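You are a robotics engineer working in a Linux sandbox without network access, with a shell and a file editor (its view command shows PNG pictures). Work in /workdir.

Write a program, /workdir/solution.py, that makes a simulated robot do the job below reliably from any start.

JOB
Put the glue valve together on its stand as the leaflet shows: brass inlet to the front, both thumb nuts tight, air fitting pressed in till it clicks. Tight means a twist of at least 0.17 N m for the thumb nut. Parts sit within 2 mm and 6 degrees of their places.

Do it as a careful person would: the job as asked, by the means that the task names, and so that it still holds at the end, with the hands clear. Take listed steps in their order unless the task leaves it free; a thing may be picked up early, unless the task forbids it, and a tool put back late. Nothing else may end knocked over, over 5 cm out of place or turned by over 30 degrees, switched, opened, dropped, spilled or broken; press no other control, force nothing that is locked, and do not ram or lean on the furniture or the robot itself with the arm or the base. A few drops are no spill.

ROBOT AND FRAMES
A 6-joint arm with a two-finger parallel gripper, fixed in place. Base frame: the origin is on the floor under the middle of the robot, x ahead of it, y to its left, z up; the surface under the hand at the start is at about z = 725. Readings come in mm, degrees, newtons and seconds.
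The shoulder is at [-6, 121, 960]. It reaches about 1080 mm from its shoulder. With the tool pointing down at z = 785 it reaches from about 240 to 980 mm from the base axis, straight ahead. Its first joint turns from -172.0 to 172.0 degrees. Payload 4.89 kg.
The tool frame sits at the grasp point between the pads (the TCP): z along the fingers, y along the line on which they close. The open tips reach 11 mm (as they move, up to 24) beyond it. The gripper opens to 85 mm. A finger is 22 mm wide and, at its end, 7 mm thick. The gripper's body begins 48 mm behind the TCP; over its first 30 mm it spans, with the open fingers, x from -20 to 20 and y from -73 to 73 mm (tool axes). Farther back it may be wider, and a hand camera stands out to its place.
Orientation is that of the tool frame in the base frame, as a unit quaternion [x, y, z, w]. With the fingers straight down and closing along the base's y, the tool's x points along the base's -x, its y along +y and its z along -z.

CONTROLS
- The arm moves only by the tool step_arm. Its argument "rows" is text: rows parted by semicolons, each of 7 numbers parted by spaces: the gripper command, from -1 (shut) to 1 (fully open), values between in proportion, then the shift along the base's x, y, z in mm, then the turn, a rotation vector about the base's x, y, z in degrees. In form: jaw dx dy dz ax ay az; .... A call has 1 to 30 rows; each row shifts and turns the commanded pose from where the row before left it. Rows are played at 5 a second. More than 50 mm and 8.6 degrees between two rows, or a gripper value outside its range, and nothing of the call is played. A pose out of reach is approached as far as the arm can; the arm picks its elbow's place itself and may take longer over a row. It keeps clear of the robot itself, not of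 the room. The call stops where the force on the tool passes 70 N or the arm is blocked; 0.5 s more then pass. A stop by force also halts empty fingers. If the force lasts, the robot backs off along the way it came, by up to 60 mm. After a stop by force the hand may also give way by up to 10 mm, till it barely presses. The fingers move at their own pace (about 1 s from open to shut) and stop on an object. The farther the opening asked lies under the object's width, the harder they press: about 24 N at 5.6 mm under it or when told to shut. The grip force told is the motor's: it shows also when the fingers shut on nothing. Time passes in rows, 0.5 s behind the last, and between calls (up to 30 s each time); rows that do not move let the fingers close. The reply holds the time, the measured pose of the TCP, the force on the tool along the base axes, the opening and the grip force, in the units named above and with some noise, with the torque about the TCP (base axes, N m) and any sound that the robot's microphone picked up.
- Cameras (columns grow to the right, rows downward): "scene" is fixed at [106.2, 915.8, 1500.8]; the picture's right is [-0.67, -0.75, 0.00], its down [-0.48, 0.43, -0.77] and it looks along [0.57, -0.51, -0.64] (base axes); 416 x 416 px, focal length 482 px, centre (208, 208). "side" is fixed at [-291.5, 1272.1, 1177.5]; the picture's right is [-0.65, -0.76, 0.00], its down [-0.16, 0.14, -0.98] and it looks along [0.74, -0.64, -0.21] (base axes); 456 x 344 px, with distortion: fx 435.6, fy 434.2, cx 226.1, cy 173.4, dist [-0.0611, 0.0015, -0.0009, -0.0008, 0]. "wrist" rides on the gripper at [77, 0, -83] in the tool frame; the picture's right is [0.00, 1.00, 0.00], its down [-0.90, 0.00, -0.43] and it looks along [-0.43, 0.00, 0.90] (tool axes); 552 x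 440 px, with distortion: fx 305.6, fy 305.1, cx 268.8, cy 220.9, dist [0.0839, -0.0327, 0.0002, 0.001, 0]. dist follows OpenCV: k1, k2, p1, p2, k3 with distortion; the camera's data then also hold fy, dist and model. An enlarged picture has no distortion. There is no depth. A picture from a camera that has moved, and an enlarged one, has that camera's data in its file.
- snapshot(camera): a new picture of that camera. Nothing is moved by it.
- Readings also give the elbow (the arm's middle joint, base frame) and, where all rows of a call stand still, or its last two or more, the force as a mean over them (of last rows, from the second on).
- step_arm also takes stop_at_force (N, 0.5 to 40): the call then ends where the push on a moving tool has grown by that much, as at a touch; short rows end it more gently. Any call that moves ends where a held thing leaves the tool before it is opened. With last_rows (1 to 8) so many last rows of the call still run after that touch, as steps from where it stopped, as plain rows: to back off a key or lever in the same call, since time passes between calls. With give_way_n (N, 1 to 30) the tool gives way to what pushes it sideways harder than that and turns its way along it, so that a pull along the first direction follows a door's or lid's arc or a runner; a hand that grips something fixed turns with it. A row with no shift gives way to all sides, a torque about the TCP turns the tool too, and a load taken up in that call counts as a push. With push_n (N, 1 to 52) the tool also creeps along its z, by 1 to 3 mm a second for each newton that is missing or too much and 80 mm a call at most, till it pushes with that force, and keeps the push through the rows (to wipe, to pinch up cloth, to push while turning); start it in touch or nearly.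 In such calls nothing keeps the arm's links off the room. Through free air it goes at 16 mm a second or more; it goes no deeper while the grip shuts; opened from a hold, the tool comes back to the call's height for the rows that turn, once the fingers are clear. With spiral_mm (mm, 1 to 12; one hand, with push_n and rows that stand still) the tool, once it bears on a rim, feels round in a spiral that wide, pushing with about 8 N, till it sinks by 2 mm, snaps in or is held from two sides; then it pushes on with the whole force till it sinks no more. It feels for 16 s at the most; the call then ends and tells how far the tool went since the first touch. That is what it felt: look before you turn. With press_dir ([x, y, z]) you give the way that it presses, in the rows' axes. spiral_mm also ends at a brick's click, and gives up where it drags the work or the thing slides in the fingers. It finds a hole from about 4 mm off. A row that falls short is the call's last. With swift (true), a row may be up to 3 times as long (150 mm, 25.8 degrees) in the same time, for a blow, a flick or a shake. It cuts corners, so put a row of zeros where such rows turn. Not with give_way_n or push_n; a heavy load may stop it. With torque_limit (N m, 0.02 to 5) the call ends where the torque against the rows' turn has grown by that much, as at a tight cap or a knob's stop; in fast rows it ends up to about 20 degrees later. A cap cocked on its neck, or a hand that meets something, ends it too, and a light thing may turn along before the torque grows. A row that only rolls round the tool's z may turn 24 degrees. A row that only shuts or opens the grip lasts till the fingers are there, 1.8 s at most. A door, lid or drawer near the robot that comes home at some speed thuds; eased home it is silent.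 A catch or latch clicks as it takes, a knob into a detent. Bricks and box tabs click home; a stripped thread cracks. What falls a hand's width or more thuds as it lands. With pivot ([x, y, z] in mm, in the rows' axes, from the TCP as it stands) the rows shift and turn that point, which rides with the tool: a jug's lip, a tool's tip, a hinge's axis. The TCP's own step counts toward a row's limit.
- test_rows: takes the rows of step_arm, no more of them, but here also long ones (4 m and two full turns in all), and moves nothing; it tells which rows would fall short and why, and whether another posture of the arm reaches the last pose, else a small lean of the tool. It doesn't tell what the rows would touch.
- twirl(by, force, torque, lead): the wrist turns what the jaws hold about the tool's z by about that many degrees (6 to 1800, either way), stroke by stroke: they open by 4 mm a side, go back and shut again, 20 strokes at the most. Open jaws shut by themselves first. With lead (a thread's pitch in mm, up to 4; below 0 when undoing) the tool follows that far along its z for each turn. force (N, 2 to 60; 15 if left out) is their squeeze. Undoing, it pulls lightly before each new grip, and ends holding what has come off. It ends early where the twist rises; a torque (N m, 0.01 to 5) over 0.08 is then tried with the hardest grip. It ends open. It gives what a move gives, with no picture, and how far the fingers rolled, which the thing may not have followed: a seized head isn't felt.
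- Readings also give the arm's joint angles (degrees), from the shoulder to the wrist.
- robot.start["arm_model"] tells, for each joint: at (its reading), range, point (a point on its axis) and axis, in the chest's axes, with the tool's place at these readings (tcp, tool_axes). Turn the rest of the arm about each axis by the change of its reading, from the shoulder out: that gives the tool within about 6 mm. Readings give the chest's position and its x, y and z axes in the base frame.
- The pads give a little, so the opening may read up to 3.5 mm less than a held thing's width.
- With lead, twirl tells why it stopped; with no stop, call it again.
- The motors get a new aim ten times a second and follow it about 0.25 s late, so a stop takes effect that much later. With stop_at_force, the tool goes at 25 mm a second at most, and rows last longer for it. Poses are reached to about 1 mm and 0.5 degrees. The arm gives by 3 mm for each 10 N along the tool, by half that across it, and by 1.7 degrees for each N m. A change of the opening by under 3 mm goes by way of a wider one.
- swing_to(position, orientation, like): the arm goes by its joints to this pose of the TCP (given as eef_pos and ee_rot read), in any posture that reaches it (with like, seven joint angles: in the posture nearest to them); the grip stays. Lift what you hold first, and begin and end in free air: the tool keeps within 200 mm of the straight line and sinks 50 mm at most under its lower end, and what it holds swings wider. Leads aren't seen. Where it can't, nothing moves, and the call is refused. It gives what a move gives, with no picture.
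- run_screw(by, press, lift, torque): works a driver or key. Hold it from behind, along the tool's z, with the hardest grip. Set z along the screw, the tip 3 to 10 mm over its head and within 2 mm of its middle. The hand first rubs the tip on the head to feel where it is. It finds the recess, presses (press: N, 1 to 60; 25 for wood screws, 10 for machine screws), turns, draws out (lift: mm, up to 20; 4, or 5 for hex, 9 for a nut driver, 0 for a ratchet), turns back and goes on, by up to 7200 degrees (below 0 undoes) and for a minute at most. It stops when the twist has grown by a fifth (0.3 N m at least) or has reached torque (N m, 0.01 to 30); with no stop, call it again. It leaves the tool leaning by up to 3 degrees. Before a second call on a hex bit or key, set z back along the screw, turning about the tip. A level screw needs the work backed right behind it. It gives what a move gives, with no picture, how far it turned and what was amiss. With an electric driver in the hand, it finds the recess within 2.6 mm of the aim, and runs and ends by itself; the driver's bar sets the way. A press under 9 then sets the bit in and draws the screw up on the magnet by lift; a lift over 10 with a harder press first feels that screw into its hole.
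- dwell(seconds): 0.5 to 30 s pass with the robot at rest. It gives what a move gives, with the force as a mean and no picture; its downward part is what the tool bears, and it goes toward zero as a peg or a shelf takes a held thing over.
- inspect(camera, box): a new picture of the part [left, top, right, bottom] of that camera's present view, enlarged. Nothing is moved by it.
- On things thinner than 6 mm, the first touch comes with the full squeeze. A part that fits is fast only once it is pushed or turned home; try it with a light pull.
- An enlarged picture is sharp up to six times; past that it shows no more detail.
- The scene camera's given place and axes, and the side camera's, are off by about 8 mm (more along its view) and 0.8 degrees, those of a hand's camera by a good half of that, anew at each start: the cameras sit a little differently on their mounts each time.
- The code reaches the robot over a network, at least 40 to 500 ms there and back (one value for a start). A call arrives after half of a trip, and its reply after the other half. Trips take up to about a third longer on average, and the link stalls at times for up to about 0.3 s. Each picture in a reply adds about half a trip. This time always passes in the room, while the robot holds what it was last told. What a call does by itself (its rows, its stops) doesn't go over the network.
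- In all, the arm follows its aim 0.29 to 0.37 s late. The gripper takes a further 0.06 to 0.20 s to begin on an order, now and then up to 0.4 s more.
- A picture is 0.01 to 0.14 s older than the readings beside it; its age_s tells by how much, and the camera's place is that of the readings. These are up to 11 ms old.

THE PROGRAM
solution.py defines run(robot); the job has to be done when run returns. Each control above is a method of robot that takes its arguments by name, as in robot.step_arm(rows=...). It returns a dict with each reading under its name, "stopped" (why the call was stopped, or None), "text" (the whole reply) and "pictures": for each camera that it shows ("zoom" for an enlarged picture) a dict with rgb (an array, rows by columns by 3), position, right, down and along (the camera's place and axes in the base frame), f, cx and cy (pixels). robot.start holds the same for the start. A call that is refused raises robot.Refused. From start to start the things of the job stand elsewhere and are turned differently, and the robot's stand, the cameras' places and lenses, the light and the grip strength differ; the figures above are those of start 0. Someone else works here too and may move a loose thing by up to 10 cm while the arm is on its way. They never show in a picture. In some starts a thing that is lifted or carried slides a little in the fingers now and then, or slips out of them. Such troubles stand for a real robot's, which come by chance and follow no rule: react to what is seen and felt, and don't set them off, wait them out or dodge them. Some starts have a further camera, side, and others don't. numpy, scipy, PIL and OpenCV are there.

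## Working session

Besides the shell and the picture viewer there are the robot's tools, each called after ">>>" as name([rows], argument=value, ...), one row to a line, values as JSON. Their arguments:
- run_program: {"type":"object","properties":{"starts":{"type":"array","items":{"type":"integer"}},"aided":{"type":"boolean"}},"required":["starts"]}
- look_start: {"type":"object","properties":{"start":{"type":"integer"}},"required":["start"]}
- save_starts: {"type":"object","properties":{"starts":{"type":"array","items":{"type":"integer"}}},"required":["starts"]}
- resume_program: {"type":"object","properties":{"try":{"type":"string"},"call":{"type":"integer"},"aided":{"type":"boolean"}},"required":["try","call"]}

Start 0 reads:
t: 0.0
eef_pos: [369.7, 323.1, 1015.4]
ee_rot: [0.0, 1.0, 0.0, 0.0]
contact_force: [-1.1, -1.0, 0.5]
ft_torque: [0.01, -0.03, 0.04]
finger_gap: 84.9
gripper_force: 0.1
joint angles: [28.8, -6.0, 0.0, 114.6, 108.6, 90.0, 28.8]
elbow: [16.4, -18.1, 1385.6]
chest position: [0.1, -0.2, 959.9]
chest axes: [[1.0, 0.0, 0.0], [0.0, 1.0, 0.0], [0.0, 0.0, 1.0]]
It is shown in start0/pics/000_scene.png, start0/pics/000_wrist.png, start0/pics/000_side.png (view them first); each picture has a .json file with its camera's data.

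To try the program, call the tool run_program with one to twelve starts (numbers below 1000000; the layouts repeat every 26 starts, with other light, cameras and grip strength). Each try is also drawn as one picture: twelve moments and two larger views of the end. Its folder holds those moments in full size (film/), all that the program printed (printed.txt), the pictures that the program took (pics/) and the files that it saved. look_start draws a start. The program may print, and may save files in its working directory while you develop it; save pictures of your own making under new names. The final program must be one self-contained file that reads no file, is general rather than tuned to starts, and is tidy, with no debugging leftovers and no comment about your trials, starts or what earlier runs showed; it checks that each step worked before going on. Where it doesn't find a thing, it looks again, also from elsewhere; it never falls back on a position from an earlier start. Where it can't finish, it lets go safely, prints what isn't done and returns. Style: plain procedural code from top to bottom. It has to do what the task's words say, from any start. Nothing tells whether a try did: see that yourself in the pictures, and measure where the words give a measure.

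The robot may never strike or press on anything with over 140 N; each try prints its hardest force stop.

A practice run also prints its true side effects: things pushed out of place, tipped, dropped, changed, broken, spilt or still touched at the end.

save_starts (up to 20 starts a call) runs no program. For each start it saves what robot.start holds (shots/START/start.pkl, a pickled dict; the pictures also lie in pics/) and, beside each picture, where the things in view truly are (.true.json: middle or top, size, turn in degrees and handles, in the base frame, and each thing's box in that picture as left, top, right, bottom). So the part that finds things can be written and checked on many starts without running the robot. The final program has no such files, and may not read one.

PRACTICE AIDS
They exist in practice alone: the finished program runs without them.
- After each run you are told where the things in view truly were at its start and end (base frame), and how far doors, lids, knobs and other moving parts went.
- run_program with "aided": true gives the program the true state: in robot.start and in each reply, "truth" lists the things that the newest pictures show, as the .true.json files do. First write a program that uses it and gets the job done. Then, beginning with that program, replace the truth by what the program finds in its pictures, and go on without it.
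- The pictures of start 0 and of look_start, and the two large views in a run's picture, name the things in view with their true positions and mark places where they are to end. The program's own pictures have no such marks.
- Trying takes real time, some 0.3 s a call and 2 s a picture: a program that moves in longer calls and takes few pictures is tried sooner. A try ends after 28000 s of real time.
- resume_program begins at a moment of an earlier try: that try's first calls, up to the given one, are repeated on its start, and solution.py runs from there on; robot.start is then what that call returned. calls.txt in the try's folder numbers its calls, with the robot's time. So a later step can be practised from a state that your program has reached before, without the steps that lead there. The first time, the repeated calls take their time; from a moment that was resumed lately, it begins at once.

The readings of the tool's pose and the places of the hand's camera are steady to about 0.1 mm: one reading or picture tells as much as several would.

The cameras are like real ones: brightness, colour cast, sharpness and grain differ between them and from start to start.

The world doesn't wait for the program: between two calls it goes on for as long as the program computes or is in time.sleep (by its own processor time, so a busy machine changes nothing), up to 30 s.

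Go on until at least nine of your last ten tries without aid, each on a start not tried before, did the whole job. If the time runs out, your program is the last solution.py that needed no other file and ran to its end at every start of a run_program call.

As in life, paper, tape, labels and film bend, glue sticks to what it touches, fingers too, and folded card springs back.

```bash
cd /workdir; ls -laR . | head -50; cat start0/pics/*.json
```

```text
.:
total 16
drwxr-xr-x  4 agent agent 4096 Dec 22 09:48 .
drwxr-xr-x 22 root  root  4096 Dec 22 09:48 ..
drwxr-xr-x  2 agent agent 4096 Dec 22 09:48 pics
drwxr-xr-x  3 agent agent 4096 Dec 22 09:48 start0

./pics:
total 8
drwxr-xr-x 2 agent agent 4096 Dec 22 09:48 .
drwxr-xr-x 4 agent agent 4096 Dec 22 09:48 ..

./start0:
total 12
drwxr-xr-x 3 agent agent 4096 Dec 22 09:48 .
drwxr-xr-x 4 agent agent 4096 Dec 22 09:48 ..
drwxr-xr-x 2 agent agent 4096 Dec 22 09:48 pics

./start0/pics:
total 672
drwxr-xr-x 2 agent agent   4096 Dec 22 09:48 .
drwxr-xr-x 3 agent agent   4096 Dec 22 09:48 ..
-rw-r--r-- 1 agent agent    197 Jan  1  1970 000_scene.json
-rw-r--r-- 1 agent agent 217310 Jan  1  1970 000_scene.png
-rw-r--r-- 1 agent agent    279 Jan  1  1970 000_side.json
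-rw-r--r-- 1 agent agent 193048 Jan  1  1970 000_side.png
-rw-r--r-- 1 agent agent    272 Jan  1  1970 000_wrist.json
-rw-r--r-- 1 agent agent 249010 Jan  1  1970 000_wrist.png
{"position": [106.2, 915.8, 1500.8], "right": [-0.6651, -0.7468, 0.0], "down": [-0.4799, 0.4274, -0.7662], "along": [0.5722, -0.5096, -0.6426], "f": 482.1, "cx": 208.0, "cy": 208.0, "age_s": 0.103}{"position": [-291.5, 1272.1, 1177.5], "right": [-0.6518, -0.7584, 0.0], "down": [-0.1592, 0.1368, -0.9777], "along": [0.7415, -0.6373, -0.2099], "f": 435.6, "cx": 226.1, "cy": 173.4, "fy": 434.2, "dist": [-0.0611, 0.0015, -0.0009, -0.0008, 0], "model": "radial", "age_s": 0.122}{"position": [291.4, 322.2, 1098.0], "right": [-0.0006, 1.0, -0.0017], "down": [0.9028, 0.0013, 0.4299], "along": [0.4299, -0.0012, -0.9028], "f": 305.6, "cx": 268.8, "cy": 220.9, "fy": 305.1, "dist": [0.0839, -0.0327, 0.0002, 0.001, 0], "model": "radial", "age_s": 0.109}
```

View /workdir/start0/pics/000_scene.png

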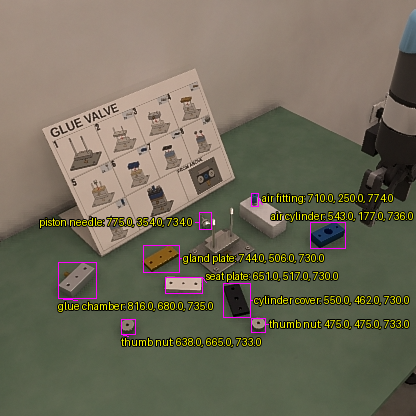

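View /workdir/start0/pics/000_wrist.png

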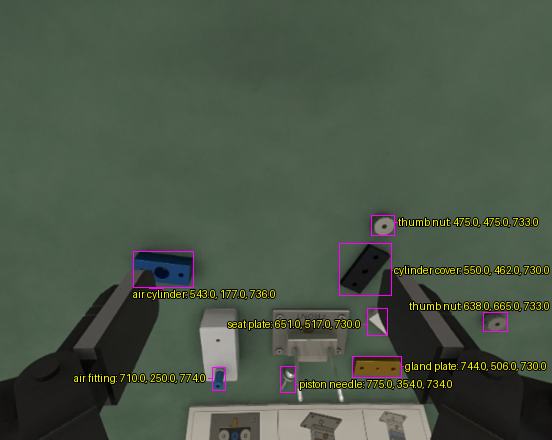

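View /workdir/start0/pics/000_side.png

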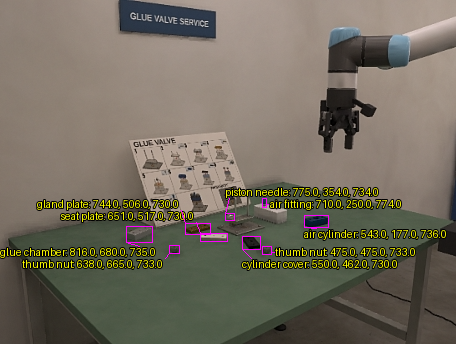

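>>> save_starts(starts=[0,1,2,3,4,5,6,7,8,9,10,11,12])

```text
shots/0: start.pkl, pics/000_scene.true.json, pics/000_wrist.true.json, pics/000_side.true.json
shots/1: start.pkl, pics/000_scene.true.json, pics/000_wrist.true.json, pics/000_side.true.json
shots/2: start.pkl, pics/000_scene.true.json, pics/000_wrist.true.json, pics/000_side.true.json
shots/3: start.pkl, pics/000_scene.true.json, pics/000_wrist.true.json, pics/000_side.true.json
shots/4: start.pkl, pics/000_scene.true.json, pics/000_wrist.true.json, pics/000_side.true.json
shots/5: start.pkl, pics/000_scene.true.json, pics/000_wrist.true.json, pics/000_side.true.json
shots/6: start.pkl, pics/000_scene.true.json, pics/000_wrist.true.json, pics/000_side.true.json
shots/7: start.pkl, pics/000_scene.true.json, pics/000_wrist.true.json, pics/000_side.true.json
shots/8: start.pkl, pics/000_scene.true.json, pics/000_wrist.true.json, pics/000_side.true.json
shots/9: start.pkl, pics/000_scene.true.json, pics/000_wrist.true.json, pics/000_side.true.json
shots/10: start.pkl, pics/000_scene.true.json, pics/000_wrist.true.json, pics/000_side.true.json
shots/11: start.pkl, pics/000_scene.true.json, pics/000_wrist.true.json, pics/000_side.true.json
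shots/12: start.pkl, pics/000_scene.true.json, pics/000_wrist.true.json, pics/000_side.true.json
```

```bash
cd /workdir; ls -R shots | head -40; cat shots/0/pics/*scene.true.json; nproc; free -g; python3 -c "import cv2,scipy,numpy,sys;print(cv2.__version__,scipy.__version__,numpy.__version__,sys.version)"; pip list 2>/dev/null
```

```text
shots:
0
1
10
11
12
2
3
4
5
6
7
8
9

shots/0:
pics
start.pkl

shots/0/pics:
000_scene.json
000_scene.png
000_scene.true.json
000_side.json
000_side.png
000_side.true.json
000_wrist.json
000_wrist.png
000_wrist.true.json

shots/1:
pics
start.pkl

shots/1/pics:
000_scene.json
000_scene.png
000_scene.true.json
000_side.json
000_side.png
{"time_s": 0.0, "things": [{"name": "seat plate", "centre": [651.0, 517.0, 730.0], "size": [74.0, 34.0, 10.0], "yaw": 46.0, "tilt": 0, "foot_top_z": [725.0, 735.0], "box": [165, 277, 202, 293]}, {"name": "glue chamber", "centre": [816.0, 680.0, 735.0], "size": [74.0, 52.0, 20.0], "yaw": 109.0, "tilt": 0, "foot_top_z": [725.0, 745.0], "box": [58, 262, 96, 298]}, {"name": "gland plate", "centre": [744.0, 506.0, 730.0], "size": [74.0, 34.0, 10.0], "yaw": 89.0, "tilt": 0, "foot_top_z": [725.0, 735.0], "box": [143, 245, 179, 272]}, {"name": "air cylinder", "centre": [543.0, 177.0, 736.0], "size": [74.0, 34.0, 22.0], "yaw": -99.0, "tilt": 0, "foot_top_z": [725.0, 747.0], "box": [310, 222, 345, 248]}, {"name": "cylinder cover", "centre": [550.0, 462.0, 730.0], "size": [74.0, 34.0, 10.0], "yaw": 153.0, "tilt": 0, "foot_top_z": [725.0, 735.0], "box": [223, 283, 250, 317]}, {"name": "piston needle", "centre": [775.0, 354.0, 734.0], "size": [19.0, 19.0, 53.0], "yaw": -109.0, "tilt": 90, "foot_top_z": [725.0, 744.0], "box": [199, 212, 211, 229]}, {"name": "thumb nut", "centre": [638.0, 665.0, 733.0], "size": [25.0,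 25.0, 16.0], "yaw": -37.0, "tilt": 0, "foot_top_z": [725.0, 741.0], "box": [121, 319, 135, 334]}, {"name": "thumb nut", "centre": [475.0, 475.0, 733.0], "size": [25.0, 25.0, 16.0], "yaw": -33.0, "tilt": 0, "foot_top_z": [725.0, 741.0], "box": [251, 318, 265, 332]}, {"name": "air fitting", "centre": [710.0, 250.0, 774.0], "size": [16.0, 16.0, 36.0], "yaw": 0.0, "tilt": 0, "foot_top_z": [756.0, 792.0], "box": [251, 193, 258, 206]}]}2
               total        used        free      shared  buff/cache   available
Mem:               3           0           3           0           0           3
Swap:              0           0           0
4.12.0 1.16.1 2.3.5 3.13.15 (main, Aug  5 2026, 12:25:43) [GCC 15.3.0]
```

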